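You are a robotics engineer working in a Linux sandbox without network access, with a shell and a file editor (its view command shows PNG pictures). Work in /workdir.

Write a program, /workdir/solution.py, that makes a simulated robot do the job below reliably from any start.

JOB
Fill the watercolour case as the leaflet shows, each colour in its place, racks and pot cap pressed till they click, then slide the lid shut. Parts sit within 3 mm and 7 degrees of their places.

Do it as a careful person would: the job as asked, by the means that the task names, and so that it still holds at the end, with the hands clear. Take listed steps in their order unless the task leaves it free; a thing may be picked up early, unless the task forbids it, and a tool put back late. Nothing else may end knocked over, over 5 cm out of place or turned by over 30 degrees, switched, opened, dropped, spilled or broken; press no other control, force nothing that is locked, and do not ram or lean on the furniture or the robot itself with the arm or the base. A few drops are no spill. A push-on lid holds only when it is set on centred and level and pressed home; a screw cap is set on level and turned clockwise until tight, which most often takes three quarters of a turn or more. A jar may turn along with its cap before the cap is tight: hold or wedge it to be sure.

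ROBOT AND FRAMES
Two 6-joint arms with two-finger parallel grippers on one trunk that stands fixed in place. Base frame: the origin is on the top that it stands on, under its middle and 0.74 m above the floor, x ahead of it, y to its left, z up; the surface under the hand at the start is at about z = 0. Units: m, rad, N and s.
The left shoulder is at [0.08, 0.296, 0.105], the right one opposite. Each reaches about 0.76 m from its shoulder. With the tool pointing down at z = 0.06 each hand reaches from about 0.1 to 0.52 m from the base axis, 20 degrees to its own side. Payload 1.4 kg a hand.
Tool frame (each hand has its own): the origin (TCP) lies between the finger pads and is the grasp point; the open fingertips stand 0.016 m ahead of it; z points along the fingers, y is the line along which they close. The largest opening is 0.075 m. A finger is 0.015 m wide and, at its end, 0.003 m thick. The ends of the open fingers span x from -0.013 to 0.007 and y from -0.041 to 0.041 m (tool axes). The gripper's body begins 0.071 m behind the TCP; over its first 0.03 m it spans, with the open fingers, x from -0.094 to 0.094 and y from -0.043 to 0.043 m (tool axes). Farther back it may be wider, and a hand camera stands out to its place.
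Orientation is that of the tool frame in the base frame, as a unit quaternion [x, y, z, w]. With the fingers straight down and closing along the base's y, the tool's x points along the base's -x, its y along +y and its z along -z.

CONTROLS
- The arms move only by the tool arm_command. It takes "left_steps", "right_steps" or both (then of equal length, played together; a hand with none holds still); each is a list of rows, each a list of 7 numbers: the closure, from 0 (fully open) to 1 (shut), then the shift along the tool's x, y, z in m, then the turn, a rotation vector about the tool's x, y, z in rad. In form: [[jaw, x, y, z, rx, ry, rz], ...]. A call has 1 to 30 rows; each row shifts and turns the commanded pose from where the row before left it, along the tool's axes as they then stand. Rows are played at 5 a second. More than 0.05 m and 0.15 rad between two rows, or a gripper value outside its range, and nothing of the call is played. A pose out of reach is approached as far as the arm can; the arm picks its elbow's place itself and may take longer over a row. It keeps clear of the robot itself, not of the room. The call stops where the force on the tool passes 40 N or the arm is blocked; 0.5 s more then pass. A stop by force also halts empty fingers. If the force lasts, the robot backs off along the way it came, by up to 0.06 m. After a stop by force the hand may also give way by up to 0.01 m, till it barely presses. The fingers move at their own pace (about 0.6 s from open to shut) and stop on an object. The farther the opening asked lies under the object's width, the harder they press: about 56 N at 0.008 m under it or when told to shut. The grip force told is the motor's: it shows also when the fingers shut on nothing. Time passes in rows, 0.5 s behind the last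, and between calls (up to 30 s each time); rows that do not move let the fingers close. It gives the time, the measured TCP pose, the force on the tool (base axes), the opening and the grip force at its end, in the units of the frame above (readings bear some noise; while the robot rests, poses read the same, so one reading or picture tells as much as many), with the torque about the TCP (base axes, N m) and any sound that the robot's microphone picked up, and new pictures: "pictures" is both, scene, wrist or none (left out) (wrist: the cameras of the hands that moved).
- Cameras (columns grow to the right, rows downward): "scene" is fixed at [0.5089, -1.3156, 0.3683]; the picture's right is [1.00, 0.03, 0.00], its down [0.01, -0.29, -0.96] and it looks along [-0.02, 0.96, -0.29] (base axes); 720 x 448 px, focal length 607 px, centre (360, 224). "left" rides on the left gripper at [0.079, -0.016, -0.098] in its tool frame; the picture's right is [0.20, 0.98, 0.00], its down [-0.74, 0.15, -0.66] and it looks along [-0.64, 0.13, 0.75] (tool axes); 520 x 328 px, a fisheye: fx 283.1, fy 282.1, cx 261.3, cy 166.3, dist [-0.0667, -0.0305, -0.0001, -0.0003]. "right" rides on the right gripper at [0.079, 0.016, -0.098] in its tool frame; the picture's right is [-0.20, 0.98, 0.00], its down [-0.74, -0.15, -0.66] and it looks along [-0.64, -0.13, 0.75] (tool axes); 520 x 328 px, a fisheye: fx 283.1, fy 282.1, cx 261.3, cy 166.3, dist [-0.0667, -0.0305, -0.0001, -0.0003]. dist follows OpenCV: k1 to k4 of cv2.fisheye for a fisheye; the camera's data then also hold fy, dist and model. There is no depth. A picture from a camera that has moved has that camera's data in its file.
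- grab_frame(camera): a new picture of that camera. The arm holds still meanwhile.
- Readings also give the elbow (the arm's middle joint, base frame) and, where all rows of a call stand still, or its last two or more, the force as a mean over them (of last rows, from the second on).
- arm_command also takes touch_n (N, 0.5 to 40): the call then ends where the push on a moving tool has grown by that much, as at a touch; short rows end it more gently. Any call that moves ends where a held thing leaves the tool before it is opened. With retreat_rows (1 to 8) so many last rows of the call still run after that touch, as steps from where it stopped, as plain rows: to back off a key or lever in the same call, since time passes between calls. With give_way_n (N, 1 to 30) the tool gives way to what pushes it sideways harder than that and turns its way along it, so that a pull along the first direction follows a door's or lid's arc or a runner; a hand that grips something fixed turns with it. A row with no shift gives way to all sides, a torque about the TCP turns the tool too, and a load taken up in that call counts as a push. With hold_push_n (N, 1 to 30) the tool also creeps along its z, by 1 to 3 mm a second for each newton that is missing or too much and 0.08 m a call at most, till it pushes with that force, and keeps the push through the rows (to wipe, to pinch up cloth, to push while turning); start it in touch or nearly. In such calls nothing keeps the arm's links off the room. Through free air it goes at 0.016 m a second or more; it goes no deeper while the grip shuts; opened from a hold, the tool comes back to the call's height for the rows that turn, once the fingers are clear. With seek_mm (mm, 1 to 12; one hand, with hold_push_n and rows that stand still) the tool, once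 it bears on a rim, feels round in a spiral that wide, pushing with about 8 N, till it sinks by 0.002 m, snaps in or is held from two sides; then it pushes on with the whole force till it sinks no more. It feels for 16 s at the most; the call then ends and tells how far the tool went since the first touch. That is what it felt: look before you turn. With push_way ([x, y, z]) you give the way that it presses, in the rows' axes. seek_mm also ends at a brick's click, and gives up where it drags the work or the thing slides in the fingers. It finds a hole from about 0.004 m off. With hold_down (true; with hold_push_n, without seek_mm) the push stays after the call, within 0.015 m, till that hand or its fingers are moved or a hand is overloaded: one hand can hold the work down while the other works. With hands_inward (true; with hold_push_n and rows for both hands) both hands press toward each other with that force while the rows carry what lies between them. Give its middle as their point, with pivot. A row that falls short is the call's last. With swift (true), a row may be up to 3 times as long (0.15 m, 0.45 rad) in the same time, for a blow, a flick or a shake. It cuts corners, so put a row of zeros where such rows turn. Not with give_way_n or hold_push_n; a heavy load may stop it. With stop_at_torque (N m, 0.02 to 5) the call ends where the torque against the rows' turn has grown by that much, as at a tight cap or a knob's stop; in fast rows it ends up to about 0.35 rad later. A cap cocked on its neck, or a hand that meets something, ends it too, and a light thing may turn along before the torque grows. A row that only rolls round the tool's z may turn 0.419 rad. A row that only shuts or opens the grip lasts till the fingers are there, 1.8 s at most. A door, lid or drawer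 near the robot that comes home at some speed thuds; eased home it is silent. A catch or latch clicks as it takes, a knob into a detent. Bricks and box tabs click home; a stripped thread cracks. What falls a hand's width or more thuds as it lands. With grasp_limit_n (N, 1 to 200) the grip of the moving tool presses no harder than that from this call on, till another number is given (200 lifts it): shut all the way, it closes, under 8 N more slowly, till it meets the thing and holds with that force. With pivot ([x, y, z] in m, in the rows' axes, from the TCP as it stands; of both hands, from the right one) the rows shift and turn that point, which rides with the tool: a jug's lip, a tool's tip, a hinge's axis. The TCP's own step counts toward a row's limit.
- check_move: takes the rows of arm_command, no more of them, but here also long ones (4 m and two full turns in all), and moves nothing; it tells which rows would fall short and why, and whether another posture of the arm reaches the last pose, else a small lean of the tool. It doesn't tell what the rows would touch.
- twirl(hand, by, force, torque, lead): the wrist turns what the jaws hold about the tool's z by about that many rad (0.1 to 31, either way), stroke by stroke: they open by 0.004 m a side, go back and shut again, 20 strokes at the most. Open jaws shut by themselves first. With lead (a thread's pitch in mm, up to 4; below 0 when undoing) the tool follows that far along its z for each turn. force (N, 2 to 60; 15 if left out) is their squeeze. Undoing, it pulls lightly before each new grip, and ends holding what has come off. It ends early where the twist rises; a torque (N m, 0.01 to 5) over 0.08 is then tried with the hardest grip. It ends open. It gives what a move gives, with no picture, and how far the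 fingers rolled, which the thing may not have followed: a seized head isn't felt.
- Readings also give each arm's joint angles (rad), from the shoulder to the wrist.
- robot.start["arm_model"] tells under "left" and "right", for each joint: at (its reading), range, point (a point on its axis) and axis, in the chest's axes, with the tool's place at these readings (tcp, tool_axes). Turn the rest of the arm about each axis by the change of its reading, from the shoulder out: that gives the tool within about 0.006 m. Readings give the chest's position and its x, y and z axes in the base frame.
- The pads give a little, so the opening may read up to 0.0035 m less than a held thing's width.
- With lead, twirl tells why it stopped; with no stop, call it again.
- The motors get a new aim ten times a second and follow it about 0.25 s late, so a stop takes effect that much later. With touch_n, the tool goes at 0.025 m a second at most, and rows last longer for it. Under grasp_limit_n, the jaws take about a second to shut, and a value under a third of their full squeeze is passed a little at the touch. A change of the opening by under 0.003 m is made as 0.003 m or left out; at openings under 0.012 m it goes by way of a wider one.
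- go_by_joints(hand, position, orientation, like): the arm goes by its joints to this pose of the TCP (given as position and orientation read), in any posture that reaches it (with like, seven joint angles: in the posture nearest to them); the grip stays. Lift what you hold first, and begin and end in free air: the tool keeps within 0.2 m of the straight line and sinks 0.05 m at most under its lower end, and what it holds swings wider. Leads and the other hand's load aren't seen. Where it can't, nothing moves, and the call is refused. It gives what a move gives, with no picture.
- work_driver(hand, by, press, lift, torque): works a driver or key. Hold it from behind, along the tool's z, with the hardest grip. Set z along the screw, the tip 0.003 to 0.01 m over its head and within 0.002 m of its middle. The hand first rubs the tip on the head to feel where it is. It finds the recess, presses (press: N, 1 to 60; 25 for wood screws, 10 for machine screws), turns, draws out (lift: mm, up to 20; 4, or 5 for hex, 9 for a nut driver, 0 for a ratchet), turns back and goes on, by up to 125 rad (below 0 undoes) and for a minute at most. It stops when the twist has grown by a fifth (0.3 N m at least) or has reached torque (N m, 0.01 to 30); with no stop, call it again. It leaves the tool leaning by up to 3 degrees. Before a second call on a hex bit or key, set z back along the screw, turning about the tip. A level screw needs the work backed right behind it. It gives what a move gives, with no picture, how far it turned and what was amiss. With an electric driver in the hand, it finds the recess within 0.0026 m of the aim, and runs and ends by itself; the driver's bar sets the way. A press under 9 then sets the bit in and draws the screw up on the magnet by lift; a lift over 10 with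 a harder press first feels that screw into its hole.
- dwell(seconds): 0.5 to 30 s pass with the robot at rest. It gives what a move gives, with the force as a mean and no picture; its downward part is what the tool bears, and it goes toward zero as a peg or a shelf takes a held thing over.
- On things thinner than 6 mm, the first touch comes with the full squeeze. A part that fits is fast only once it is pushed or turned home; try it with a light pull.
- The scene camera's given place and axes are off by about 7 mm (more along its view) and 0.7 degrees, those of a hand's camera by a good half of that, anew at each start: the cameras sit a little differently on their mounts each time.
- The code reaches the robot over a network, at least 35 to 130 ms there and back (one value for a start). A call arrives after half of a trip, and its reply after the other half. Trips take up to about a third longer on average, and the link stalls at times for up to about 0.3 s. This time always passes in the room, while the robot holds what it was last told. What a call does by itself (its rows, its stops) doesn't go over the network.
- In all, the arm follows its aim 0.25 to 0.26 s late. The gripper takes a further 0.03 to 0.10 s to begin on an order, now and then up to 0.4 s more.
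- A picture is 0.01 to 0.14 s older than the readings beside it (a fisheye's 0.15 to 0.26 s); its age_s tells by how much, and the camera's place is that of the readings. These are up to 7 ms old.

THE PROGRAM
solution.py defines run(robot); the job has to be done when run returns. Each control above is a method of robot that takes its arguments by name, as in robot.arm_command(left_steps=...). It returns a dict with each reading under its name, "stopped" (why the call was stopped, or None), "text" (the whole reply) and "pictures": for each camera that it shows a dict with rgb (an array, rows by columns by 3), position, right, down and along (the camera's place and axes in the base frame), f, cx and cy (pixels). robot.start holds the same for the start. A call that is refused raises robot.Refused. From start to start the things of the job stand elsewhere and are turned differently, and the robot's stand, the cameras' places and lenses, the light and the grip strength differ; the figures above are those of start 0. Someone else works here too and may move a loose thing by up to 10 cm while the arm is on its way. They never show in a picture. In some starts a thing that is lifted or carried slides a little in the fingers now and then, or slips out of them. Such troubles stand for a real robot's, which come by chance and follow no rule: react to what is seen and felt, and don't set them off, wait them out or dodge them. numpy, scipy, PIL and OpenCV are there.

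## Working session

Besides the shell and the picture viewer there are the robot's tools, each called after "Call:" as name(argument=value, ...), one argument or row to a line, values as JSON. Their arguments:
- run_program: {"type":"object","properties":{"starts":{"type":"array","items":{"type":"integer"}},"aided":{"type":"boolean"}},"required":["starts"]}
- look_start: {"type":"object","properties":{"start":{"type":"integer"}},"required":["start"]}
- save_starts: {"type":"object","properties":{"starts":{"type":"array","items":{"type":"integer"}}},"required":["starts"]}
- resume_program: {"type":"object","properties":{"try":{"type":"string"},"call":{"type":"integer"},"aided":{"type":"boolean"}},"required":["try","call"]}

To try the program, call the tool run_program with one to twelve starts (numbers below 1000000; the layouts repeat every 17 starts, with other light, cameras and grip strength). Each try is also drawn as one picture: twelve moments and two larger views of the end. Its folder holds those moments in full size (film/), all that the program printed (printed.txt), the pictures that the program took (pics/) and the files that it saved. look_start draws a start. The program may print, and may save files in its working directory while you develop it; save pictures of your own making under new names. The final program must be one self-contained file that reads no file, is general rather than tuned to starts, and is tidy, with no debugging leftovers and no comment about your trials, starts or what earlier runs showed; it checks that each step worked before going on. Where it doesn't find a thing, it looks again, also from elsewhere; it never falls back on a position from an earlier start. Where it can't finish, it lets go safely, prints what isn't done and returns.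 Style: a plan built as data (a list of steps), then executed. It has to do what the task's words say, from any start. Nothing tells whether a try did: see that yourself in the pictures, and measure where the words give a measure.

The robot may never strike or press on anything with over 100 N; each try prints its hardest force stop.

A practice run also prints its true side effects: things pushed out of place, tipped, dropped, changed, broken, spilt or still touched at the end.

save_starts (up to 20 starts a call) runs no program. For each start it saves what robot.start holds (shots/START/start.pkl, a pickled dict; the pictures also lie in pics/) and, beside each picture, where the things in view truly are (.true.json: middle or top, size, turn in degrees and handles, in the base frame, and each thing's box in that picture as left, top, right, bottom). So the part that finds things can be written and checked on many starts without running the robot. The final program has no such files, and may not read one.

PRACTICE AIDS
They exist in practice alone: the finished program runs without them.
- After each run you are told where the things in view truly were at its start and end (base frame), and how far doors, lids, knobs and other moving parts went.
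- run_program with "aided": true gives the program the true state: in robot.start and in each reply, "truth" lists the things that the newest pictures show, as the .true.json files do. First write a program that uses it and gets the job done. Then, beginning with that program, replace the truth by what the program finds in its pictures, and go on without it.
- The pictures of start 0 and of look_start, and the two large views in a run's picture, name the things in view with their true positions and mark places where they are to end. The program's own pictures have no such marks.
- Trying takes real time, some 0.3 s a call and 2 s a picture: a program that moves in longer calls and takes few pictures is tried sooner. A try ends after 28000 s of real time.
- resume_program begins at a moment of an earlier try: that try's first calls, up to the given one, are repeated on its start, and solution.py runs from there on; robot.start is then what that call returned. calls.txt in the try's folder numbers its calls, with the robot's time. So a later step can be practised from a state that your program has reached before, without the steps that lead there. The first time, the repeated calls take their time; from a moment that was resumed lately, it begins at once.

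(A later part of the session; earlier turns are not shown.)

```bash
cd /workdir && for r in 063_start78 063_start84; do echo "== $r"; awk '/STEP pot cap s18/{p=1} p{print}' runs/$r/notes.txt | grep -v "EXC\|relocate\| case 0" | cut -c1-190 | head -28; done
```

```text
== 063_start78
846 STEP pot cap s18 1014s
846 == drag cap gain 2.6 [-0.  0. 10.] [-83.1  48.    0. ] tilt 50
850 spot cap None ['0.63'] [-1.3 -1.2 0.7 | -1.5 -3.5 -1.0] tilt 9
852 touch [0.5 1.5 -1.7 | 0.2 0.1 0.3] [-5.2  3.2  3.7]
853 drawn [-91.   45.5  -0. ] [-7.0 -1.0 -8.4 | 0.8 1.4 -0.9] [ 4.1 -2.1  2.3]
856 spot cap None ['0.12'] [-16.0 2.0 -0.6 | 0.0 0.0 -0.0] tilt 0
856 TROUBLE pot cap the cap is not where it was t5 1029s
875 search 9 views; found [('brush', np.float64(0.79)), ('cap', np.float64(0.63))] 18
881   again [('lid', np.float64(0.9)), ('brush', np.float64(0.79)), ('cap', np.float64(0.67))] 18
881 STEP pot cap None
881 == drag cap gain 2.5 [-5.7  5.7 10. ] [-83.1  48.    0. ] tilt 40
885 spot cap None ['0.43', '0.67'] [0.8 -5.2 1.4 | 9.6 8.7 0.6] tilt 10
888 touch [3.3 -0.1 -2.4 | -0.5 -0.8 0.4] [-3.6  1.7  2.6]
889 drawn [-92.4  48.2  -0. ] [-5.5 0.1 -9.3 | 0.3 1.0 -0.6] [ 4.8 -2.9  1.3]
892 spot cap None ['0.14'] [-3.1 -13.1 1.7 | -0.0 0.0 -0.0] tilt 0
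892 TROUBLE pot cap the cap is not where it was t6 1075s
967 search 30 views; found [('lid', np.float64(0.87)), ('brush', np.float64(0.69)), ('cap', np.float64(0.49))] 18
973   again [('lid', np.float64(0.87)), ('brush', np.float64(0.69)), ('cap', np.float64(0.46))] 18
973 STEP pot cap None
973 == pot cap right False cost 1.1 r 0.64 tilt 46>45 w 43 c 0.0
976 spot cap None ['0.42'] [-4.6 2.1 -1.0 | 0.3 0.6 -0.4] tilt 1
978 feel: seen 0.5 felt [1.8 1.8] [ 0.6 -0.6  2.4] step 14 depth 8
979 spot cap None ['0.72'] [5.2 -3.3 -0.9 | 0.1 -0.2 -0.2] tilt 1
979 miss [-0.1 -1.8  0.2]
980 gap 43.2 18.6 [-2.  -1.4  2.3]
984 held ['0.62', '0.50', '0.86'] 28 [-4.9 -1.4 7.1 | 0.3 2.6 -0.3] gap 43.2
986 put [0.9 0.3 -1.0 | 0.2 -0.4 -0.3]
990 spot cap None ['0.36'] [-6.0 -2.1 1.3 | -0.0 0.1 0.0] tilt 0
== 063_start84
1044 STEP pot cap s18 1460s
1044 == drag cap gain 1.0 [ 0. -0. 10.] [-72.7  42.    0. ] tilt 40
1048 spot cap None ['0.10'] [-7.7 -6.8 0.4 | -0.0 0.0 -0.0] tilt 0
1048 TROUBLE pot cap the cap is not where it was t6 1465s
1081 search 10 views; found [] 17
1081 STEP pot cap None
1148 find_box board 0.91
1160 search 32 views; found [('lid', np.float64(0.92)), ('brush', np.float64(0.69))] 17
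1160 TROUBLE pot cap the pot cap was not found t7 1589s
1228 find_box board 0.92
1240 search 32 views; found [('lid', np.float64(0.94)), ('brush', np.float64(0.74))] 17
1240 STEP pot cap None
1307 find_box board 0.92
1319 search 33 views; found [('lid', np.float64(0.94)), ('brush', np.float64(0.73)), ('cap', np.float64(0.45))] 18
1325   again [('lid', np.float64(0.94)), ('brush', np.float64(0.73))] 17
1325 TROUBLE pot cap the pot cap was not found t8 1787s
1342 find_box board 0.89
1354 search 8 views; found [('brush', np.float64(0.68))] 17
1354 STEP pot cap None
1415 find_box board 0.93
1416 TROUBLE pot cap the right arm has no free way t9 1896s
1425 search 4 views; found [] 17
1425 STEP pot cap None
1487 find_box board 0.92
1499 search 31 views; found [('lid', np.float64(0.93)), ('brush', np.float64(0.77))] 17
1499 TROUBLE pot cap the pot cap was not found t10 1992s
1555   >> right hand out of reach, approached as far as the arm can: row 13 (row 13: joint 4 at its end (1 is at the shoulder); short by 0.011 m and 0.035 rad)
1555 TROUBLE pot cap the right arm was held up: it fell short t11 2043s
```

```bash
cd /workdir && awk '/STEP pot cap s18/{p=1} p{print}' runs/063_start78/notes.txt | grep -v "EXC\|relocate\| case 0\|find_box" | cut -c1-170 | sed -n 29,50p; python3 vw.py 063_start78 850 856 892 990 >/dev/null; cp pics/a.png pics/b.png; python3 vw.py 063_start84 1048 833 >/dev/null; sed -n 269,301p src/b_vision.py; sed -n 359,396p src/b_vision.py
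```

```text
990 TROUBLE pot cap the cap is not where it was t7 1213s
1007 search 8 views; found [('cap', np.float64(0.36))] 18
1013   again [('lid', np.float64(0.87)), ('brush', np.float64(0.69))] 17
1013 STEP pot cap None
1095 search 33 views; found [('lid', np.float64(0.86)), ('brush', np.float64(0.75)), ('cap', np.float64(0.37))] 18
1101   again [('lid', np.float64(0.86)), ('brush', np.float64(0.75))] 17
1101 TROUBLE pot cap the pot cap was not found t8 1354s
1116 search 7 views; found [] 17
1116 STEP pot cap None
1192 search 31 views; found [('lid', np.float64(0.88)), ('brush', np.float64(0.7))] 17
1192 TROUBLE pot cap the pot cap was not found t9 1462s
1268 search 31 views; found [('lid', np.float64(0.89)), ('brush', np.float64(0.66)), ('cap', np.float64(0.36))] 18
1274   again [('lid', np.float64(0.89)), ('brush', np.float64(0.66))] 17
1274 STEP pot cap None
1349 search 30 views; found [('lid', np.float64(0.89)), ('brush', np.float64(0.7))] 17
1349 TROUBLE pot cap the pot cap was not found t10 1659s
1380 search 9 views; found [] 17
1380 STEP pot cap None
1445 TROUBLE pot cap the right arm has no free way t11 1769s
1454 search 4 views; found [] 17
1454 STEP pot cap None
1529 search 31 views; found [('lid', np.float64(0.86)), ('brush', np.float64(0.78))] 17
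def cylinder_wire(radius, height, eye, top, bottom=ANY):
    """The outline of a cylinder; top and bottom are the looks of its ends when they face the eye."""
    wires = []
    for z, look, sign in ((height, top, 1), (0, bottom, -1)):
        end = ring(radius, z, look, count=44) * (1, 1, 1, sign, sign, 1, 1)
        if sign * (eye[2] - MM * z) < 0.1 * norm(eye):
            end = ring(radius, z, ANY)
            end = end[facing(end, eye)]
        wires.append(end)
    if norm(eye[:2]) > 2.5 * MM * radius:
        for sign in (1, -1):
            angle = np.arctan2(eye[1], eye[0]) + sign * np.arccos(MM * radius / norm(eye[:2]))
            x, y = radius * np.cos(angle), radius * np.sin(angle)
            wires.append(edge((x, y, 0), (x, y, height), ANY, 3.5))
    return np.vstack(wires)


def well_wire(eye, up=UP):
    mouth = ring(WELL_MOUTH, WELL[1], BRIGHT) * (1, 1, 1, -1, -1, -1, 1)
    return np.vstack([cylinder_wire(*WELL, eye, BRIGHT, BRIGHT)] + [mouth] * bool(eye[2] > 0.3 * norm(eye)))


def pot_wire(eye, up=UP):
    return cylinder_wire(*POT, eye, ANY)


def cap_wire(eye, up=UP):
    return cylinder_wire(*CAP, eye, PAINTED, PAINTED)


BRUSH_RADIUS, BRUSH_BUTT, BRUSH_NECK, BRUSH_FERRULE, BRUSH_TIP = 4.0, -78, 41, 64.5, 79


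def edge_strength(view, pixels, normals, looks, reach, blocked, paint):
    """Edges of the right look across each sample: their offsets in pixels and strengths, 0 to 1."""
    coarse = max(1.0, reach / 8)
    steps = np.arange(-reach - 2.5 * coarse, reach + 2.6 * coarse, 0.5 * coarse)
    line = pixels[:, None] + steps[:, None] * normals[:, None]
    along = normals[:, None, ::-1] * (1.3, -1.3)
    profile = sum(sample(view.tone, line + k * along, cv2.INTER_CUBIC) for k in (-1, 0, 1)) / 3
    profile = np.maximum(profile, 1)
    change = profile[:, 5:-3] - profile[:, 3:-5]
    grey = profile.mean(2)
    inner, outer = profile[:, 8:], profile[:, :-8]
    size, rise = norm(change) / np.sqrt(3), change.mean(2)
    strength, trust = size.copy(), np.ones_like(size)
    for look in np.unique(looks):
        rows = looks == look
        if look in (BRIGHT, DARK):
            strength[rows] = rise[rows] * (1 if look == BRIGHT else -1)
        elif look == LINE:
            ridge = grey[rows, 4:-4] - 0.5 * (grey[rows, 8:] + grey[rows, :-8])
            sides = grey[rows, 4:-4] - np.maximum(grey[rows, 8:], grey[rows, :-8])
            strength[rows], trust[rows] = ridge, ramp(sides / np.maximum(ridge, 0.01), -0.3, 0.3)
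        elif look == PAINTED and paint is not None:
            like = likeness(inner[rows], paint)
            trust[rows] = like * np.maximum(ramp(like - likeness(outer[rows], paint), 0.05, 0.4), 0.3)
        elif look == ON_WHITE:
            strength[rows] = 0.7 * (profile[rows, 3:-5].min(2) - profile[rows, 5:-3].min(2))
        elif look in (WARM, COOL):
            mask = ramp((1 if look == WARM else -1) * warmth(profile[rows]), 0.1, 0.35)
            strength[rows] = 2 * (mask[:, 5:-3] - mask[:, 3:-5])
    free = view.sees(line, blocked)
    free = free[:, 2:-6] & free[:, 6:-2]
    before, here, after = strength[:, :-2], strength[:, 1:-1], strength[:, 2:]
    peak = (here > before) & (here >= after) & (here > 0.06) & free[:, 1:-1]
    offsets = steps[5:-5] + 0.25 * coarse * (before - after) / np.minimum(before - 2 * here + after, -1e-9)
    here = np.maximum(here, 0)
    return np.where(peak, offsets, 0), peak * trust[:, 1:-1] * here ** 2 / (here ** 2 + 0.2 ** 2)
```

View /workdir/pics/b.png

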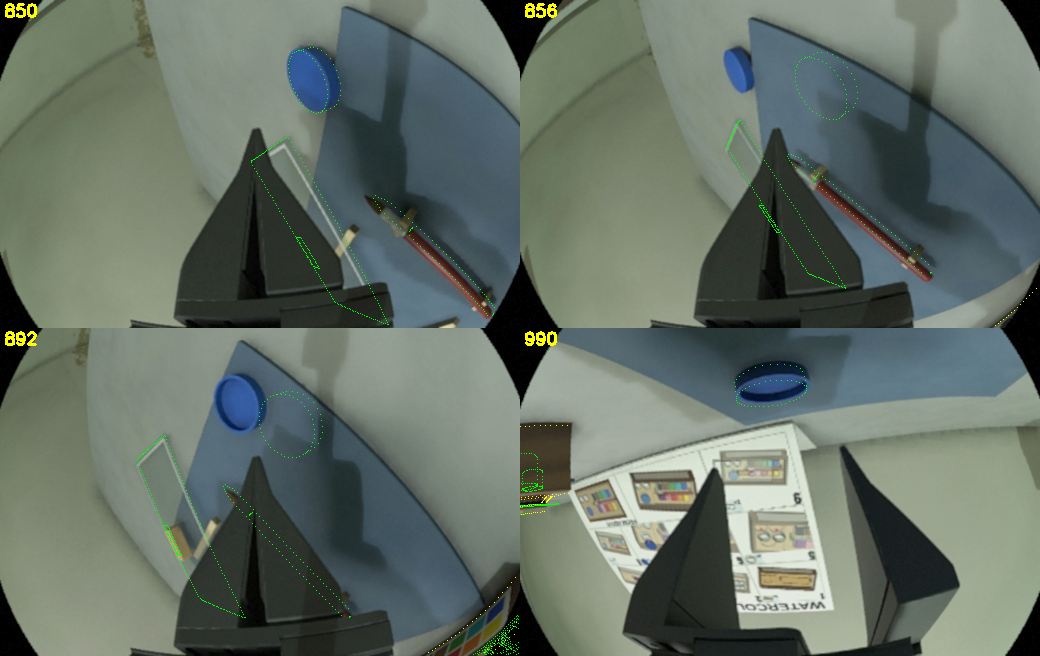

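View /workdir/pics/a.png

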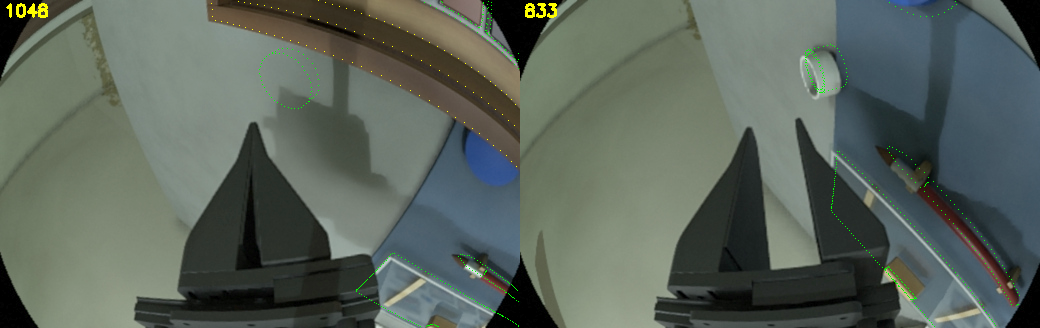

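```bash
cd /workdir && for r in 063_start70 063_start73 063_start84 063_start80 063_start71; do echo "== $r"; grep -B7 "TROUBLE.*would not go in" runs/$r/notes.txt | grep "ways\|OFF\|TROUBLE\|==" | cut -c1-150; done; echo; grep -h " ways " runs/062*/notes.txt | awk '{print int($4+10)-10}' | sort -n | uniq -c | tr '\n' ';'; echo;  grep -h " ways " runs/063*/notes.txt | awk '{print int($4+10)-10}' | sort -n | uniq -c | tr '\n' ';'
```

```text
== 063_start70
335 ways 9 5.9
340 OFF [-2.2 -0.1 0.2 | 0.6 0.9 0.3] [-2.3  5.4 -1.2] T(-0.3 1.0 1.0 y0 t1)
342 TROUBLE purple pan the purple pan would not go in t3 429s
498 ways 9 5.6
503 OFF [-2.1 -0.5 0.4 | 0.2 -0.2 0.3] [ 2.6 -2.4  1.8] T(-0.3 0.0 1.0 y-1 t2)
505 TROUBLE green pan the green pan would not go in t4 629s
655 OFF [12.3 0.2 0.0 | 0.1 0.5 -0.1] [ 2.3 -4.3  1.1] T(-0.3 0.0 0.0 y0 t0)
657 ways 3 -2.6
657 TROUBLE black pan the black pan would not go in t5 849s
719 ways 3 -2.6
719 TROUBLE black pan the black pan would not go in t6 940s
== 063_start73
615 ways 0 -2.2
615 TROUBLE teal pan the teal pan would not go in t5 809s
671 ways 0 -2.1
671 TROUBLE teal pan the teal pan would not go in t6 903s
== 063_start84
345 ways 6 6.3
350 OFF [-2.2 0.7 3.3 | -0.5 9.7 0.2] [-4.3  2.6  5.7] T(-0.5 1.2 1.0 y0 t7)
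352 TROUBLE blue pan the blue pan would not go in t2 441s
448 ways 9 0.5
453 OFF [1.6 -2.5 6.0 | -1.6 -2.4 -0.1] [ 0.5 -3.5  3.4] T(0.8 -2.4 6.0 y0 t3)
455 TROUBLE teal pan the teal pan would not go in t3 566s
== 063_start80
192 ways 9 5.0
197 OFF [-3.2 -1.1 9.9 | -0.1 2.6 0.3] [1.5 0.6 6.6] T(-2.7 -1.0 9.0 y1 t3)
199 TROUBLE orange pan the orange pan would not go in t0 299s
== 063_start71
452 ways 6 5.1
457 OFF [-1.9 1.0 1.7 | -0.6 1.6 -0.5] [-3.7  0.2 -0.9] T(0.4 -0.2 1.0 y1 t3)
459 TROUBLE black pan the black pan would not go in t0 583s

      1 -1000;     36 4;     28 5;      1 7;     11 8;      2 9;      3 10;      1 11;
      4 -3;      1 -1;      5 0;      1 1;      1 2;      7 3;     26 4;     45 5;      5 6;      1 7;      9 8;      4 9;      2 10;      2 11;
```

```bash
cd /workdir && W=150 ./nn.sh 063_start70 296 342 | grep -v "miss\|settle"; W=150 ./nn.sh 063_start70 625 657 | grep -v "miss\|settle"; for b in 062 063; do echo $b; for r in runs/${b}_start*; do echo -n "$(basename $r | cut -c10-):$(grep -c ' ways ' $r/notes.txt) "; done; echo; done
```

```text
302 case 0.83 n 620 [-1.0 -0.1 2.6 | -0.6 0.9 0.1]
302 case 0.84 n 585 [2.3 0.9 5.4 | -1.0 0.8 0.3]
302 SITS pan [0.67, 0.38] [0.3 0.1 1.2] T(-1.3 0.0 0.0 y0 t0)
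302 STEP purple pan s9 379s
302 == purple pan left True cost 0.1 r 0.12 tilt 8>8 w 30 c 0.0
305 spot pan purple ['0.80', '0.78'] [1.4 -2.0 -1.2 | -0.2 -0.1 0.6] tilt 0
305   colour purple purple 0.5 [ 9.9  7.4 11.4]
307 feel: seen -1.3 felt [0.1 0.1] [-2.2  0.5 16.4] step 13 depth 7
308 spot pan purple ['0.71'] [-2.0 0.5 -0.0 | -0.1 -0.1 -0.5] tilt 1
310 gap 29.1 50.9 [ 0.3  1.1 -2. ]
314 held ['0.70', '0.71', '0.70'] 62 [-1.6 0.7 -0.2 | -0.5 0.1 0.4] gap 29.1
314 case 0.80 n 518 [-2.5 -0.7 3.0 | -0.3 0.5 -0.2]
314 ways 9 5.9
319 held ['0.73', '0.74', '0.74'] 46 [-0.4 0.1 0.0 | -0.0 -0.9 -0.1] gap 29.1
319 case 0.80 n 342 [-0.9 -0.6 2.5 | 0.1 0.4 0.0]
319 OFF [-2.2 -0.6 0.3 | 0.6 0.7 0.1] [-0.4  4.1  0.7] T(-0.3 0.0 0.0 y1 t1)
321 held ['0.69', '0.69', '0.69'] 62 [0.3 0.1 0.2 | -0.4 0.8 0.1] gap 29.1
321 case 0.79 n 532 [0.1 0.1 2.9 | -0.5 0.6 -0.1]
321 ways 9 5.9
326 held ['0.73', '0.74', '0.73'] 46 [-0.3 0.1 0.0 | -0.1 -0.6 -0.0] gap 29.1
326 case 0.79 n 355 [-0.2 -0.1 2.5 | -0.1 0.5 0.1]
326 OFF [-2.0 -0.8 0.3 | 0.2 0.8 -0.1] [-2.4  5.1 -1.6] T(-0.3 0.0 1.0 y1 t1)
328 held ['0.67', '0.68', '0.67'] 62 [0.3 0.0 0.1 | -0.3 0.9 -0.1] gap 29.1
328 case 0.81 n 534 [0.4 0.5 2.9 | -0.4 0.6 -0.0]
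328 ways 9 5.9
333 held ['0.69', '0.68', '0.69'] 46 [-0.5 0.0 -0.0 | 0.1 -1.5 -0.2] gap 29.1
333 case 0.81 n 350 [-0.4 -0.6 2.7 | -0.1 0.6 0.0]
333 OFF [-3.1 -0.9 0.4 | 0.8 1.6 0.3] [-1.9  4.7 -1. ] T(-0.3 0.0 1.0 y1 t0)
335 held ['0.66', '0.67', '0.67'] 62 [0.4 0.1 0.2 | -0.3 1.2 0.1] gap 29.1
335 case 0.80 n 542 [0.5 -0.1 2.9 | -0.5 0.6 -0.0]
335 ways 9 5.9
340 held ['0.74', '0.74', '0.74'] 46 [-0.4 0.0 -0.0 | 0.1 -0.8 -0.3] gap 29.1
340 case 0.80 n 357 [-0.2 -0.1 2.7 | -0.2 0.5 0.1]
340 OFF [-2.2 -0.1 0.2 | 0.6 0.9 0.3] [-2.3  5.4 -1.2] T(-0.3 1.0 1.0 y0 t1)
342 TROUBLE purple pan the purple pan would not go in t3 429s
629 held ['0.62', '0.62', '0.62'] 46 [-0.0 0.1 0.1 | -0.0 0.4 0.0] gap 29.1
629 case 0.71 n 288 [0.3 -0.2 4.3 | -0.9 0.8 0.1]
629 OFF [0.6 -0.1 1.0 | -0.4 0.0 -0.1] [ 0.8 -4.   2.4] T(-0.3 0.0 1.0 y0 t0)
636 case 0.73 n 482 [0.8 -0.6 4.8 | -1.0 0.8 -0.0]
636 case 0.69 n 485 [0.4 1.1 6.7 | -1.1 0.7 0.2]
636 SITS pan [0.79, 0.74] [0.2 0.5 1.4] T(-0.3 0.0 0.0 y0 t0)
636 STEP black pan s14 824s
636 == black pan left True cost 0.0 r 0.32 tilt 0>0 w 30 c 0.0
640 spot pan black ['0.73'] [0.0 -0.1 -2.9 | -0.1 -0.0 0.8] tilt 0
640   colour black black 3.4 [6.8 6.7 6.4]
642 feel: seen -3.2 felt [0.4 0.4] [ 0.4 -0.3 10.1] step 14 depth 8
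643 spot pan black ['0.54'] [-0.6 0.0 -0.1 | 0.1 -0.1 -0.3] tilt 0
645 gap 29.1 51.0 [-0.4  2.5 -1.2]
650 held ['0.51', '0.51', '0.43'] 62 [-1.3 1.1 -0.1 | -0.4 0.6 0.1] gap 29.1
650 case 0.75 n 408 [-0.7 -0.2 4.1 | -0.9 0.7 -0.0]
650 ways 6 6.3
655 held ['0.55', '0.56', '0.56'] 46 [-0.0 -0.0 0.1 | -0.3 0.7 -0.1] gap 29.1
655 case 0.67 n 252 [11.2 0.2 4.1 | -1.0 0.7 0.1]
655 OFF [12.3 0.2 0.0 | 0.1 0.5 -0.1] [ 2.3 -4.3  1.1] T(-0.3 0.0 0.0 y0 t0)
657 held ['0.50', '0.51', '0.51'] 62 [-0.1 0.1 0.1 | -0.3 -0.7 -0.2] gap 29.1
657 case 0.61 n 376 [4.7 -0.5 4.4 | -0.6 0.7 -0.2]
657 ways 3 -2.6
657 TROUBLE black pan the black pan would not go in t5 849s
062
51:10 52:10 53:13 56:10 61:8 63:12 64:10 67:10 
063
68:11 69:10 70:22 71:16 73:12 78:10 80:14 84:18 
```

```bash
cd /workdir && cat > t117.py <<'EOF'
import re,glob,numpy as np
rows=[]
for f in sorted(glob.glob('runs/0[56][0-9]_start*/notes.txt')):
    L=open(f).read().split('\n');pan=False
    for l in L:
        if ' STEP ' in l: pan=' pan' in l
        m=re.match(r'(\d+) OFF \[(\S+) (\S+) (\S+) \| (\S+) (\S+) (\S+)\].*T\((\S+) (\S+) (\S+) y(\S+) t(\S+)\)',l)
        if m and pan: rows.append((f[5:16],)+tuple(map(float,m.groups())))
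A=np.array([r[1:] for r in rows]);xy=np.hypot(A[:,1],A[:,2]);z=A[:,3];tz=A[:,9]
print(len(A),'in',(tz<=3).sum())
for r,a,b,c in zip(rows,xy,z,tz):
    if (c>3) or a>1.9 or b>3.5: print(r[0],int(r[1]),'xy %.1f z %.1f tilt %.0f | true z %.0f t %.0f'%(a,b,np.hypot(r[5],r[6]),c,r[12]))
EOF
python3 t117.py | sort -k13,13n -k11,11n | awk '{print}' | cut -c1-70 | column -c 220 | head -50
```

```text
bash: column: command not found
```

```bash
cd /workdir && python3 t117.py | sed 's/_start/:/; s/true //' | sort -k11,11n -k6,6n | paste - - - | cut -c1-170
```

```text
054:19 309 xy 1.1 z 6.9 tilt 1 | z -6 t 0	054:19 323 xy 1.0 z 7.2 tilt 2 | z -6 t 0	054:19 316 xy 1.0 z 7.3 tilt 2 | z -6 t 0
054:19 330 xy 1.1 z 7.3 tilt 1 | z -6 t 0	054:28 257 xy 3.4 z -2.3 tilt 0 | z 0 t 1	054:28 243 xy 3.6 z -2.2 tilt 0 | z 0 t 1
054:28 250 xy 3.3 z -2.1 tilt 2 | z 0 t 1	063:70 655 xy 12.3 z 0.0 tilt 1 | z 0 t 0	498 in 361
054:30 240 xy 2.0 z 0.3 tilt 0 | z 0 t 2	063:70 319 xy 2.3 z 0.3 tilt 1 | z 0 t 1	054:19 691 xy 1.9 z 4.4 tilt 1 | z 0 t 1
054:19 684 xy 1.1 z 4.6 tilt 1 | z 0 t 1	054:19 558 xy 0.7 z 5.0 tilt 1 | z 0 t 1	054:28 236 xy 3.1 z -2.0 tilt 2 | z 1 t 3
063:70 482 xy 2.4 z -0.1 tilt 0 | z 1 t 1	054:30 247 xy 2.2 z 0.1 tilt 1 | z 1 t 2	063:70 340 xy 2.2 z 0.2 tilt 1 | z 1 t 1
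063:70 326 xy 2.2 z 0.3 tilt 1 | z 1 t 1	063:70 489 xy 2.3 z 0.3 tilt 1 | z 1 t 2	063:70 496 xy 2.4 z 0.3 tilt 1 | z 1 t 2
063:70 333 xy 3.2 z 0.4 tilt 2 | z 1 t 0	063:70 503 xy 2.2 z 0.4 tilt 0 | z 1 t 2	053:3/ 180 xy 3.3 z 0.8 tilt 1 | z 1 t 7
053:3/ 173 xy 3.1 z 1.1 tilt 1 | z 1 t 7	063:71 443 xy 2.2 z 1.3 tilt 1 | z 1 t 3	063:71 436 xy 3.6 z 1.7 tilt 9 | z 1 t 2
063:71 457 xy 2.1 z 1.7 tilt 2 | z 1 t 3	054:33 310 xy 2.0 z 2.6 tilt 2 | z 1 t 2	063:84 350 xy 2.3 z 3.3 tilt 10 | z 1 t 7
063:68 213 xy 1.1 z 3.6 tilt 2 | z 1 t 3	063:68 415 xy 1.3 z 3.9 tilt 1 | z 1 t 4	063:68 408 xy 2.9 z 4.2 tilt 13 | z 1 t 3
054:19 544 xy 0.6 z 5.4 tilt 2 | z 1 t 1	054:19 551 xy 0.8 z 5.6 tilt 2 | z 1 t 1	054:19 589 xy 0.4 z 5.8 tilt 2 | z 1 t 2
054:19 596 xy 0.4 z 5.9 tilt 2 | z 1 t 2	054:19 582 xy 2.3 z 6.0 tilt 2 | z 1 t 1	063:84 336 xy 2.6 z 11.0 tilt 14 | z 1 t 7
053:3/ 511 xy 4.2 z 0.4 tilt 9 | z 2 t 11	053:3/ 187 xy 3.7 z 0.6 tilt 1 | z 2 t 7	053:3/ 490 xy 3.2 z 1.3 tilt 12 | z 2 t 11
053:0/ 433 xy 3.1 z 1.4 tilt 1 | z 2 t 12	053:3/ 166 xy 2.7 z 1.6 tilt 0 | z 2 t 9	053:3/ 402 xy 4.7 z 1.8 tilt 3 | z 2 t 9
053:3/ 395 xy 4.5 z 1.9 tilt 3 | z 2 t 10	062:53 946 xy 2.2 z 2.1 tilt 1 | z 2 t 1	053:7/ 313 xy 2.1 z 2.4 tilt 3 | z 2 t 11
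053:7/ 814 xy 3.9 z 2.7 tilt 6 | z 2 t 7	053:3/ 388 xy 2.1 z 4.0 tilt 6 | z 2 t 10	053:7/ 562 xy 0.4 z 4.2 tilt 1 | z 2 t 1
063:84 343 xy 7.4 z 4.2 tilt 0 | z 2 t 1	053:7/ 1318 xy 2.0 z 4.3 tilt 5 | z 2 t 10	054:19 500 xy 0.9 z 4.3 tilt 1 | z 2 t 3
054:19 521 xy 1.3 z 4.3 tilt 1 | z 2 t 1	063:84 329 xy 6.5 z 5.1 tilt 1 | z 2 t 1	054:31 529 xy 2.6 z 5.2 tilt 1 | z 2 t 3
054:19 507 xy 1.5 z 6.1 tilt 1 | z 2 t 1	054:33 324 xy 3.6 z 6.2 tilt 1 | z 2 t 2	053:7/ 1184 xy 2.6 z 1.4 tilt 1 | z 3 t 0
053:7/ 1191 xy 2.1 z 1.8 tilt 1 | z 3 t 1	053:1/ 436 xy 4.1 z 2.5 tilt 3 | z 3 t 10	053:3/ 504 xy 4.1 z 2.9 tilt 12 | z 3 t 23
053:7/ 1332 xy 3.7 z 3.2 tilt 4 | z 3 t 9	054:23 481 xy 0.8 z 3.8 tilt 0 | z 3 t 2	054:29 241 xy 0.5 z 3.8 tilt 1 | z 3 t 2
053:7/ 1325 xy 2.7 z 4.0 tilt 3 | z 3 t 8	054:19 276 xy 1.6 z 4.4 tilt 1 | z 3 t 1	053:7/ 299 xy 0.6 z 4.9 tilt 10 | z 3 t 11
054:19 188 xy 0.8 z 7.8 tilt 2 | z 3 t 2	054:19 195 xy 0.9 z 8.0 tilt 1 | z 3 t 0	054:19 202 xy 0.8 z 8.4 tilt 2 | z 3 t 1
062:67 340 xy 0.7 z 2.1 tilt 1 | z 4 t 1	054:28 445 xy 0.7 z 3.3 tilt 1 | z 4 t 2	053:1/ 347 xy 0.4 z 3.5 tilt 4 | z 4 t 4
054:29 422 xy 1.7 z 3.7 tilt 1 | z 4 t 2	054:29 308 xy 1.2 z 3.9 tilt 1 | z 4 t 1	053:1/ 422 xy 3.4 z 4.0 tilt 3 | z 4 t 11
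053:1/ 429 xy 3.2 z 4.0 tilt 3 | z 4 t 11	054:29 452 xy 0.9 z 4.4 tilt 1 | z 4 t 0	054:29 445 xy 0.2 z 4.5 tilt 1 | z 4 t 1
053:1/ 368 xy 0.5 z 4.6 tilt 2 | z 4 t 2	053:1/ 408 xy 3.2 z 5.2 tilt 3 | z 4 t 11	053:7/ 630 xy 1.3 z 6.6 tilt 3 | z 4 t 2
054:31 515 xy 5.7 z 9.3 tilt 1 | z 4 t 16	053:7/ 370 xy 3.3 z 3.2 tilt 2 | z 5 t 11	053:0/ 221 xy 3.2 z 3.4 tilt 5 | z 5 t 11
053:7/ 391 xy 3.2 z 3.8 tilt 4 | z 5 t 11	053:0/ 249 xy 3.2 z 3.9 tilt 4 | z 5 t 7	054:23 528 xy 1.7 z 4.3 tilt 1 | z 5 t 1
053:1/ 354 xy 0.4 z 4.4 tilt 1 | z 5 t 1	053:7/ 534 xy 0.5 z 4.4 tilt 4 | z 5 t 0	053:1/ 361 xy 0.9 z 4.5 tilt 1 | z 5 t 1
054:23 535 xy 1.6 z 4.5 tilt 1 | z 5 t 1	053:1/ 415 xy 2.9 z 4.6 tilt 4 | z 5 t 12	054:29 136 xy 1.2 z 4.8 tilt 1 | z 5 t 3
054:29 415 xy 1.1 z 4.8 tilt 1 | z 5 t 2	053:7/ 222 xy 2.2 z 4.9 tilt 8 | z 5 t 11	053:7/ 320 xy 6.7 z 5.2 tilt 4 | z 5 t 11
054:31 522 xy 5.5 z 8.3 tilt 11 | z 5 t 16	054:31 508 xy 5.1 z 10.0 tilt 1 | z 5 t 10	054:28 384 xy 5.3 z 3.9 tilt 1 | z 6 t 1
054:28 391 xy 4.8 z 3.9 tilt 1 | z 6 t 2	054:28 405 xy 5.1 z 3.9 tilt 1 | z 6 t 3	053:7/ 602 xy 3.8 z 4.1 tilt 4 | z 6 t 1
054:28 398 xy 5.2 z 4.1 tilt 1 | z 6 t 3	054:28 197 xy 5.2 z 4.3 tilt 1 | z 6 t 3	053:1/ 340 xy 4.1 z 4.5 tilt 2 | z 6 t 1
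054:28 298 xy 2.8 z 4.5 tilt 0 | z 6 t 1	053:0/ 228 xy 2.0 z 4.7 tilt 3 | z 6 t 9	054:25 393 xy 6.1 z 4.7 tilt 1 | z 6 t 3
054:33 512 xy 4.1 z 5.0 tilt 1 | z 6 t 1	054:33 498 xy 3.8 z 5.3 tilt 1 | z 6 t 1	054:28 319 xy 4.5 z 5.4 tilt 1 | z 6 t 2
054:28 312 xy 5.4 z 5.5 tilt 1 | z 6 t 3	054:33 505 xy 6.2 z 5.6 tilt 1 | z 6 t 1	053:3/ 258 xy 0.9 z 5.7 tilt 1 | z 6 t 1
063:84 439 xy 1.3 z 5.7 tilt 2 | z 6 t 3	053:7/ 609 xy 2.8 z 5.8 tilt 2 | z 6 t 1	053:3/ 592 xy 4.2 z 6.0 tilt 3 | z 6 t 3
053:3/ 613 xy 1.5 z 6.0 tilt 2 | z 6 t 2	063:71 450 xy 3.9 z 6.0 tilt 2 | z 6 t 4	063:84 453 xy 3.0 z 6.0 tilt 3 | z 6 t 3
054:33 491 xy 5.2 z 6.1 tilt 1 | z 6 t 1	053:3/ 265 xy 0.6 z 6.2 tilt 1 | z 6 t 1	053:3/ 599 xy 5.5 z 6.2 tilt 2 | z 6 t 2
053:7/ 208 xy 4.0 z 6.2 tilt 9 | z 6 t 2	063:84 446 xy 3.2 z 6.2 tilt 1 | z 6 t 2	063:84 432 xy 5.2 z 6.3 tilt 1 | z 6 t 2
053:3/ 279 xy 0.8 z 6.4 tilt 1 | z 6 t 1	053:3/ 483 xy 4.8 z 6.4 tilt 12 | z 6 t 2	053:3/ 606 xy 4.4 z 6.4 tilt 2 | z 6 t 2
062:63 393 xy 2.1 z 6.4 tilt 1 | z 6 t 1	053:3/ 272 xy 0.6 z 6.5 tilt 1 | z 6 t 1	062:53 665 xy 2.8 z 6.6 tilt 1 | z 6 t 1
062:63 150 xy 1.6 z 6.6 tilt 1 | z 6 t 2	054:23 165 xy 6.0 z 6.7 tilt 5 | z 6 t 4	063:70 862 xy 3.6 z 6.7 tilt 0 | z 6 t 0
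053:3/ 585 xy 3.0 z 6.8 tilt 2 | z 6 t 3	054:33 317 xy 3.7 z 6.8 tilt 1 | z 6 t 2	063:71 218 xy 6.2 z 6.9 tilt 2 | z 6 t 1
053:7/ 616 xy 3.4 z 7.0 tilt 2 | z 6 t 2	063:71 211 xy 3.2 z 7.2 tilt 1 | z 6 t 1	053:7/ 541 xy 3.0 z 7.5 tilt 3 | z 6 t 1
054:28 511 xy 3.9 z 7.6 tilt 1 | z 6 t 10	053:7/ 548 xy 3.9 z 8.1 tilt 3 | z 6 t 2	053:7/ 292 xy 5.4 z 8.4 tilt 4 | z 6 t 12
053:7/ 623 xy 5.1 z 8.7 tilt 6 | z 6 t 4	053:7/ 555 xy 2.7 z 9.0 tilt 3 | z 6 t 2	054:19 514 xy 4.4 z 10.0 tilt 2 | z 6 t 1
054:19 209 xy 3.6 z 11.1 tilt 1 | z 6 t 1	053:7/ 828 xy 4.9 z 3.2 tilt 1 | z 7 t 5	053:7/ 835 xy 5.0 z 3.3 tilt 4 | z 7 t 7
053:7/ 842 xy 5.5 z 3.3 tilt 5 | z 7 t 8	054:28 190 xy 4.6 z 4.4 tilt 1 | z 7 t 4	054:28 204 xy 4.7 z 4.4 tilt 0 | z 7 t 3
053:9/ 378 xy 1.1 z 4.7 tilt 2 | z 7 t 6	053:3/ 251 xy 4.2 z 5.1 tilt 1 | z 7 t 2	053:7/ 363 xy 5.8 z 5.3 tilt 1 | z 7 t 9
053:3/ 416 xy 9.5 z 5.6 tilt 2 | z 7 t 9	053:7/ 201 xy 5.0 z 5.6 tilt 1 | z 7 t 1	053:7/ 1095 xy 2.1 z 5.7 tilt 3 | z 7 t 0
053:0/ 235 xy 2.4 z 5.8 tilt 3 | z 7 t 7	053:3/ 409 xy 4.2 z 5.8 tilt 1 | z 7 t 6	053:7/ 1277 xy 2.6 z 5.8 tilt 1 | z 7 t 1
053:7/ 1263 xy 2.8 z 5.9 tilt 1 | z 7 t 1	053:7/ 821 xy 7.5 z 5.9 tilt 6 | z 7 t 10	053:0/ 242 xy 1.2 z 6.0 tilt 3 | z 7 t 7
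054:28 305 xy 5.0 z 6.0 tilt 1 | z 7 t 5	053:7/ 1270 xy 5.9 z 6.1 tilt 4 | z 7 t 4	053:7/ 956 xy 2.2 z 6.2 tilt 3 | z 7 t 2
053:7/ 1109 xy 0.1 z 6.7 tilt 3 | z 7 t 1	053:7/ 1256 xy 2.6 z 6.7 tilt 1 | z 7 t 2	053:7/ 977 xy 3.4 z 6.7 tilt 2 | z 7 t 2
054:29 157 xy 2.5 z 6.8 tilt 1 | z 7 t 2	053:7/ 970 xy 3.1 z 6.9 tilt 2 | z 7 t 1	054:29 143 xy 2.8 z 6.9 tilt 1 | z 7 t 2
053:7/ 1249 xy 5.5 z 7.1 tilt 3 | z 7 t 3	053:7/ 1116 xy 1.7 z 7.2 tilt 5 | z 7 t 1	053:4/ 355 xy 4.1 z 7.4 tilt 6 | z 7 t 12
053:7/ 1123 xy 1.7 z 7.5 tilt 3 | z 7 t 0	053:7/ 1102 xy 3.6 z 7.7 tilt 3 | z 7 t 1	053:3/ 159 xy 2.8 z 7.9 tilt 1 | z 7 t 8
053:7/ 306 xy 7.2 z 8.0 tilt 4 | z 7 t 11	053:7/ 377 xy 0.5 z 6.5 tilt 3 | z 8 t 11	053:0/ 365 xy 6.1 z 6.8 tilt 1 | z 8 t 1
054:29 150 xy 1.2 z 6.9 tilt 1 | z 8 t 3	053:7/ 384 xy 2.1 z 7.0 tilt 3 | z 8 t 11	053:7/ 984 xy 2.7 z 7.3 tilt 1 | z 8 t 2
054:29 375 xy 4.8 z 7.3 tilt 1 | z 8 t 2	053:7/ 963 xy 5.1 z 7.6 tilt 4 | z 8 t 3	054:29 361 xy 5.9 z 7.6 tilt 1 | z 8 t 3
053:7/ 215 xy 1.3 z 7.7 tilt 2 | z 8 t 11	054:29 368 xy 5.1 z 7.7 tilt 1 | z 8 t 2	053:7/ 430 xy 2.2 z 8.5 tilt 2 | z 8 t 12
053:7/ 1346 xy 3.3 z 8.8 tilt 5 | z 8 t 9	054:28 518 xy 5.4 z 8.8 tilt 1 | z 8 t 11	053:7/ 1339 xy 1.5 z 9.2 tilt 5 | z 8 t 9
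053:7/ 229 xy 4.8 z 9.8 tilt 3 | z 8 t 32	054:29 354 xy 4.4 z 8.1 tilt 1 | z 9 t 4	053:0/ 372 xy 9.3 z 9.4 tilt 2 | z 9 t 1
053:3/ 497 xy 3.1 z 9.8 tilt 10 | z 9 t 29	063:80 190 xy 1.4 z 9.8 tilt 3 | z 9 t 3	063:80 197 xy 3.4 z 9.9 tilt 3 | z 9 t 3
063:80 176 xy 4.0 z 10.1 tilt 3 | z 9 t 4	063:80 183 xy 2.9 z 10.6 tilt 3 | z 10 t 5	053:0/ 379 xy 6.0 z 11.5 tilt 1 | z 10 t 1
053:0/ 386 xy 9.4 z 11.7 tilt 2 | z 10 t 1	053:0/ 393 xy 6.8 z 11.7 tilt 2 | z 10 t 1	
```

```bash
cd /workdir && f(){ W=130 ./nn.sh $1 $2 $3 | grep "==\|ways\|OFF\|gap [0-9. ]* \[" ; }; f 063_start80 150 199; f 063_start84 305 352; f 063_start84 410 455; f 063_start71 410 459; python3 t114.py 063_start80 171 176 | cut -c1-120;  python3 t114.py 063_start84 427 432 | cut -c1-120; python3 vw.py 063_start80 171 176 >/dev/null; cp pics/a.png pics/b.png; python3 vw.py 063_start84 329 432 > /dev/null; python3 -c "
import cv2,numpy as np
cv2.imwrite('pics/a.png',np.vstack([cv2.imread('pics/b.png'),cv2.imread('pics/a.png')]))"
```

```text
152 OFF [-1.1 -0.5 0.6 | -0.4 1.8 0.2] [-2.9  1.5 -1.1] T(0.1 -1.1 0.0 y1 t2)
159 == orange pan right True cost 0.8 r 0.45 tilt 7>8 w 30 c 0.0
167 gap 29.7 50.4 [1.  2.8 1.1]
171 ways 6 5.0
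176 OFF [-3.9 -0.8 10.1 | -1.3 3.0 0.2] [ 0.3 -0.2  3.9] T(-4.1 -1.1 9.0 y2 t4)
178 ways 9 5.0
183 OFF [-2.7 -1.0 10.6 | 1.4 2.5 1.4] [1.5 2.3 5.9] T(-1.9 -1.7 10.0 y3 t5)
185 ways 6 5.0
190 OFF [-1.3 -0.5 9.8 | -1.0 2.7 0.3] [0.5 0.9 6.9] T(-0.6 -0.2 9.0 y1 t3)
192 ways 9 5.0
197 OFF [-3.2 -1.1 9.9 | -0.1 2.6 0.3] [1.5 0.6 6.6] T(-2.7 -1.0 9.0 y1 t3)
309 == blue pan right True cost 0.1 r 0.48 tilt 15>15 w 30 c 0.0
320 gap 29.0 56.3 [ 0.9 -0.5  0.1]
324 ways 0 8.1
329 OFF [6.5 0.4 5.1 | -0.3 -1.1 -0.1] [-1.8  2.2  1.7] T(-0.5 1.2 2.0 y0 t1)
331 ways 9 2.8
336 OFF [-1.3 -2.2 11.0 | -0.4 -14.1 0.3] [ 2.5 -1.7  7.6] T(-1.2 0.6 1.0 y0 t7)
338 ways 0 5.6
343 OFF [7.4 0.5 4.2 | -0.2 0.1 -0.1] [-1.9  3.   0.1] T(-0.5 1.2 2.0 y0 t1)
345 ways 6 6.3
350 OFF [-2.2 0.7 3.3 | -0.5 9.7 0.2] [-4.3  2.6  5.7] T(-0.5 1.2 1.0 y0 t7)
413 == teal pan right True cost 1.1 r 0.15 tilt 7>8 w 30 c 0.6
422 gap 28.8 56.2 [-0.9 -0.5 -0.7]
427 ways 6 0.9
432 OFF [-0.3 5.2 6.3 | 0.2 -1.1 -0.7] [-3.8  1.3  3.8] T(-0.7 5.5 6.0 y0 t2)
434 ways 9 -0.2
439 OFF [1.2 0.5 5.7 | -0.4 -1.7 -0.5] [ 0.8 -3.9  5.9] T(1.0 0.4 6.0 y0 t3)
441 ways 6 1.2
446 OFF [1.1 3.0 6.2 | 0.1 -1.3 -0.2] [-2.5  2.   3.5] T(0.5 2.6 6.0 y0 t2)
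448 ways 9 0.5
453 OFF [1.6 -2.5 6.0 | -1.6 -2.4 -0.1] [ 0.5 -3.5  3.4] T(0.8 -2.4 6.0 y0 t3)
411 OFF [-0.3 0.5 0.9 | -0.7 -0.8 -0.6] [-4.   0.8 -0.6] T(0.0 -0.5 1.0 y0 t1)
418 == black pan right True cost 0.1 r 0.38 tilt 1>0 w 30 c 0.0
427 gap 29.0 59.9 [-0.1  1.2 -0.4]
431 ways 6 5.1
436 OFF [-3.6 0.6 1.7 | -0.4 9.0 -0.6] [-3.5  0.4 -0.1] T(0.4 -0.2 1.0 y0 t2)
438 ways 6 5.1
443 OFF [-2.0 0.8 1.3 | -0.8 1.2 -0.5] [-4.5  0.8 -1.3] T(0.4 -0.2 1.0 y1 t3)
445 ways 10 3.3
450 OFF [-1.9 -3.4 6.0 | -1.0 -1.5 -0.3] [ 2.7 -2.4  4.4] T(-1.1 -3.5 6.0 y1 t4)
452 ways 6 5.1
457 OFF [-1.9 1.0 1.7 | -0.6 1.6 -0.5] [-3.7  0.2 -0.9] T(0.4 -0.2 1.0 y1 t3)
172 [ 0.351 -0.458  0.044] [-0.51  0.13  0.    2.01  0.67  1.62  0.32] [0.0, 0.8, 0.4] [0.06, 0.04, -0.04] []
173 [ 0.352 -0.458  0.038] [-0.51  0.14  0.    2.03  0.64  1.62  0.32] [-0.8, -0.4, 3.3] [-0.01, 0.08, -0.09] []
174 [ 0.353 -0.469  0.038] [-0.55  0.15  0.    2.01  0.64  1.59  0.28] [-3.9, 4.6, 0.6] [-0.04, 0.0, -0.08] []
175 [ 0.357 -0.465  0.038] [-0.41  0.03  0.    2.21  0.39  1.85  0.32] [0.3, -0.2, 3.9] [0.06, 0.02, 0.11] []
428 [ 0.292 -0.462  0.047] [-0.96  0.11  0.    2.13  0.93  1.24  1.4 ] [0.1, 0.5, 0.3] [0.03, 0.11, -0.07] []
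429 [ 0.293 -0.463  0.042] [-0.96  0.11  0.    2.14  0.9   1.24  1.4 ] [-0.8, 0.3, 5.3] [-0.09, 0.34, -0.02] []
430 [ 0.286 -0.463  0.048] [-1.    0.09  0.    2.16  0.91  1.2   1.36] [3.6, -2.7, 1.2] [-0.03, 0.11, -0.04] []
431 [ 0.29  -0.463  0.042] [-0.84  0.15  0.    2.03  1.04  1.45  1.53] [-3.8, 1.3, 3.8] [0.02, 0.0, 0.05] []
```

View /workdir/pics/a.png

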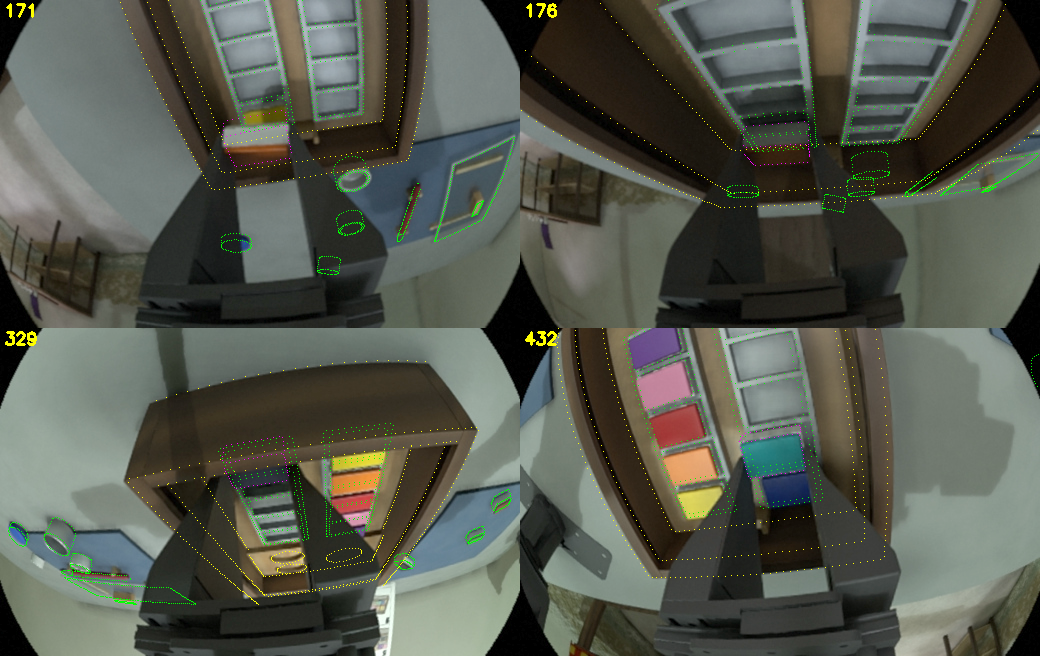

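```bash
cd /workdir && W=140 ./nn.sh 063_start80 159 178; W=140 ./nn.sh 063_start84 413 427 | grep -v colour
```

```text
159 case 0.81 n 485 [-0.4 -0.6 -0.7 | -0.3 0.1 0.0]
159 case 0.78 n 764 [-0.6 2.5 -0.3 | -0.4 1.1 -0.1]
159 SITS pan [0.72, 0.84] [0.2 0.6 1.4] T(0.1 -1.1 0.0 y0 t0)
159 STEP orange pan s6 243s
159 == orange pan right True cost 0.8 r 0.45 tilt 7>8 w 30 c 0.0
163 spot pan orange ['0.49', '0.46'] [-2.6 -0.7 1.2 | -0.0 0.0 -2.4] tilt 1
163   colour orange orange 0.6 [17.8 12.3  6.7]
165 feel: seen 1.0 felt [2.  7.9] [ 3.1  0.4 11.7] step 14 depth 8
166 spot pan orange ['0.34'] [-0.1 -1.0 0.0 | -0.1 -0.1 -3.5] tilt 1
166 miss [ 1.7 -1.4  0.5]
167 gap 29.7 50.4 [1.  2.8 1.1]
171 held ['0.17', '0.17', '0.53'] 62 [1.2 0.3 -3.4 | -4.4 23.7 3.8] gap 29.7
171 case 0.84 n 546 [0.4 -1.1 -0.2 | -0.1 0.2 0.1]
171 ways 6 5.0
176 held ['0.53', '0.55', '0.55'] 46 [-0.2 0.2 -0.0 | -0.2 -1.3 0.2] gap 29.7
176 case 0.72 n 597 [0.8 -1.5 -1.3 | -0.2 0.4 -0.1]
176 OFF [-3.9 -0.8 10.1 | -1.3 3.0 0.2] [ 0.3 -0.2  3.9] T(-4.1 -1.1 9.0 y2 t4)
178 held ['0.79', '0.80', '0.80'] 62 [0.4 -0.0 0.1 | -0.2 1.4 -0.1] gap 29.7
178 case 0.77 n 529 [0.2 0.1 -0.5 | -0.3 0.2 -0.0]
178 ways 9 5.0
413 case 0.74 n 383 [-2.3 1.1 -1.5 | -0.2 1.1 -0.0]
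413 case 0.70 n 377 [1.1 1.7 0.4 | 0.0 1.0 0.1]
413 SITS pan [0.86, 0.69] [0.2 0.6 2.2] T(-0.5 1.2 0.0 y0 t0)
413 STEP teal pan s11 512s
413 == teal pan right True cost 1.1 r 0.15 tilt 7>8 w 30 c 0.6
417 spot pan teal ['0.75', '0.73'] [0.7 -0.1 0.0 | 0.1 0.0 -0.9] tilt 1
419 feel: seen 0.2 felt [4.4 4.4] [-0.1  1.6 18.2] step 14 depth 8
420 spot pan teal ['0.71'] [1.0 2.5 -0.2 | -0.1 0.1 -0.9] tilt 1
420 miss [ 1.1 -0.8  6.6]
422 gap 28.8 56.2 [-0.9 -0.5 -0.7]
427 held ['0.43', '0.79', '0.79'] 62 [1.8 -0.4 2.2 | -0.6 -1.0 0.9] gap 28.8
427 case 0.80 n 424 [-0.3 -1.0 -0.7 | -0.1 1.1 -0.3]
427 ways 6 0.9
```

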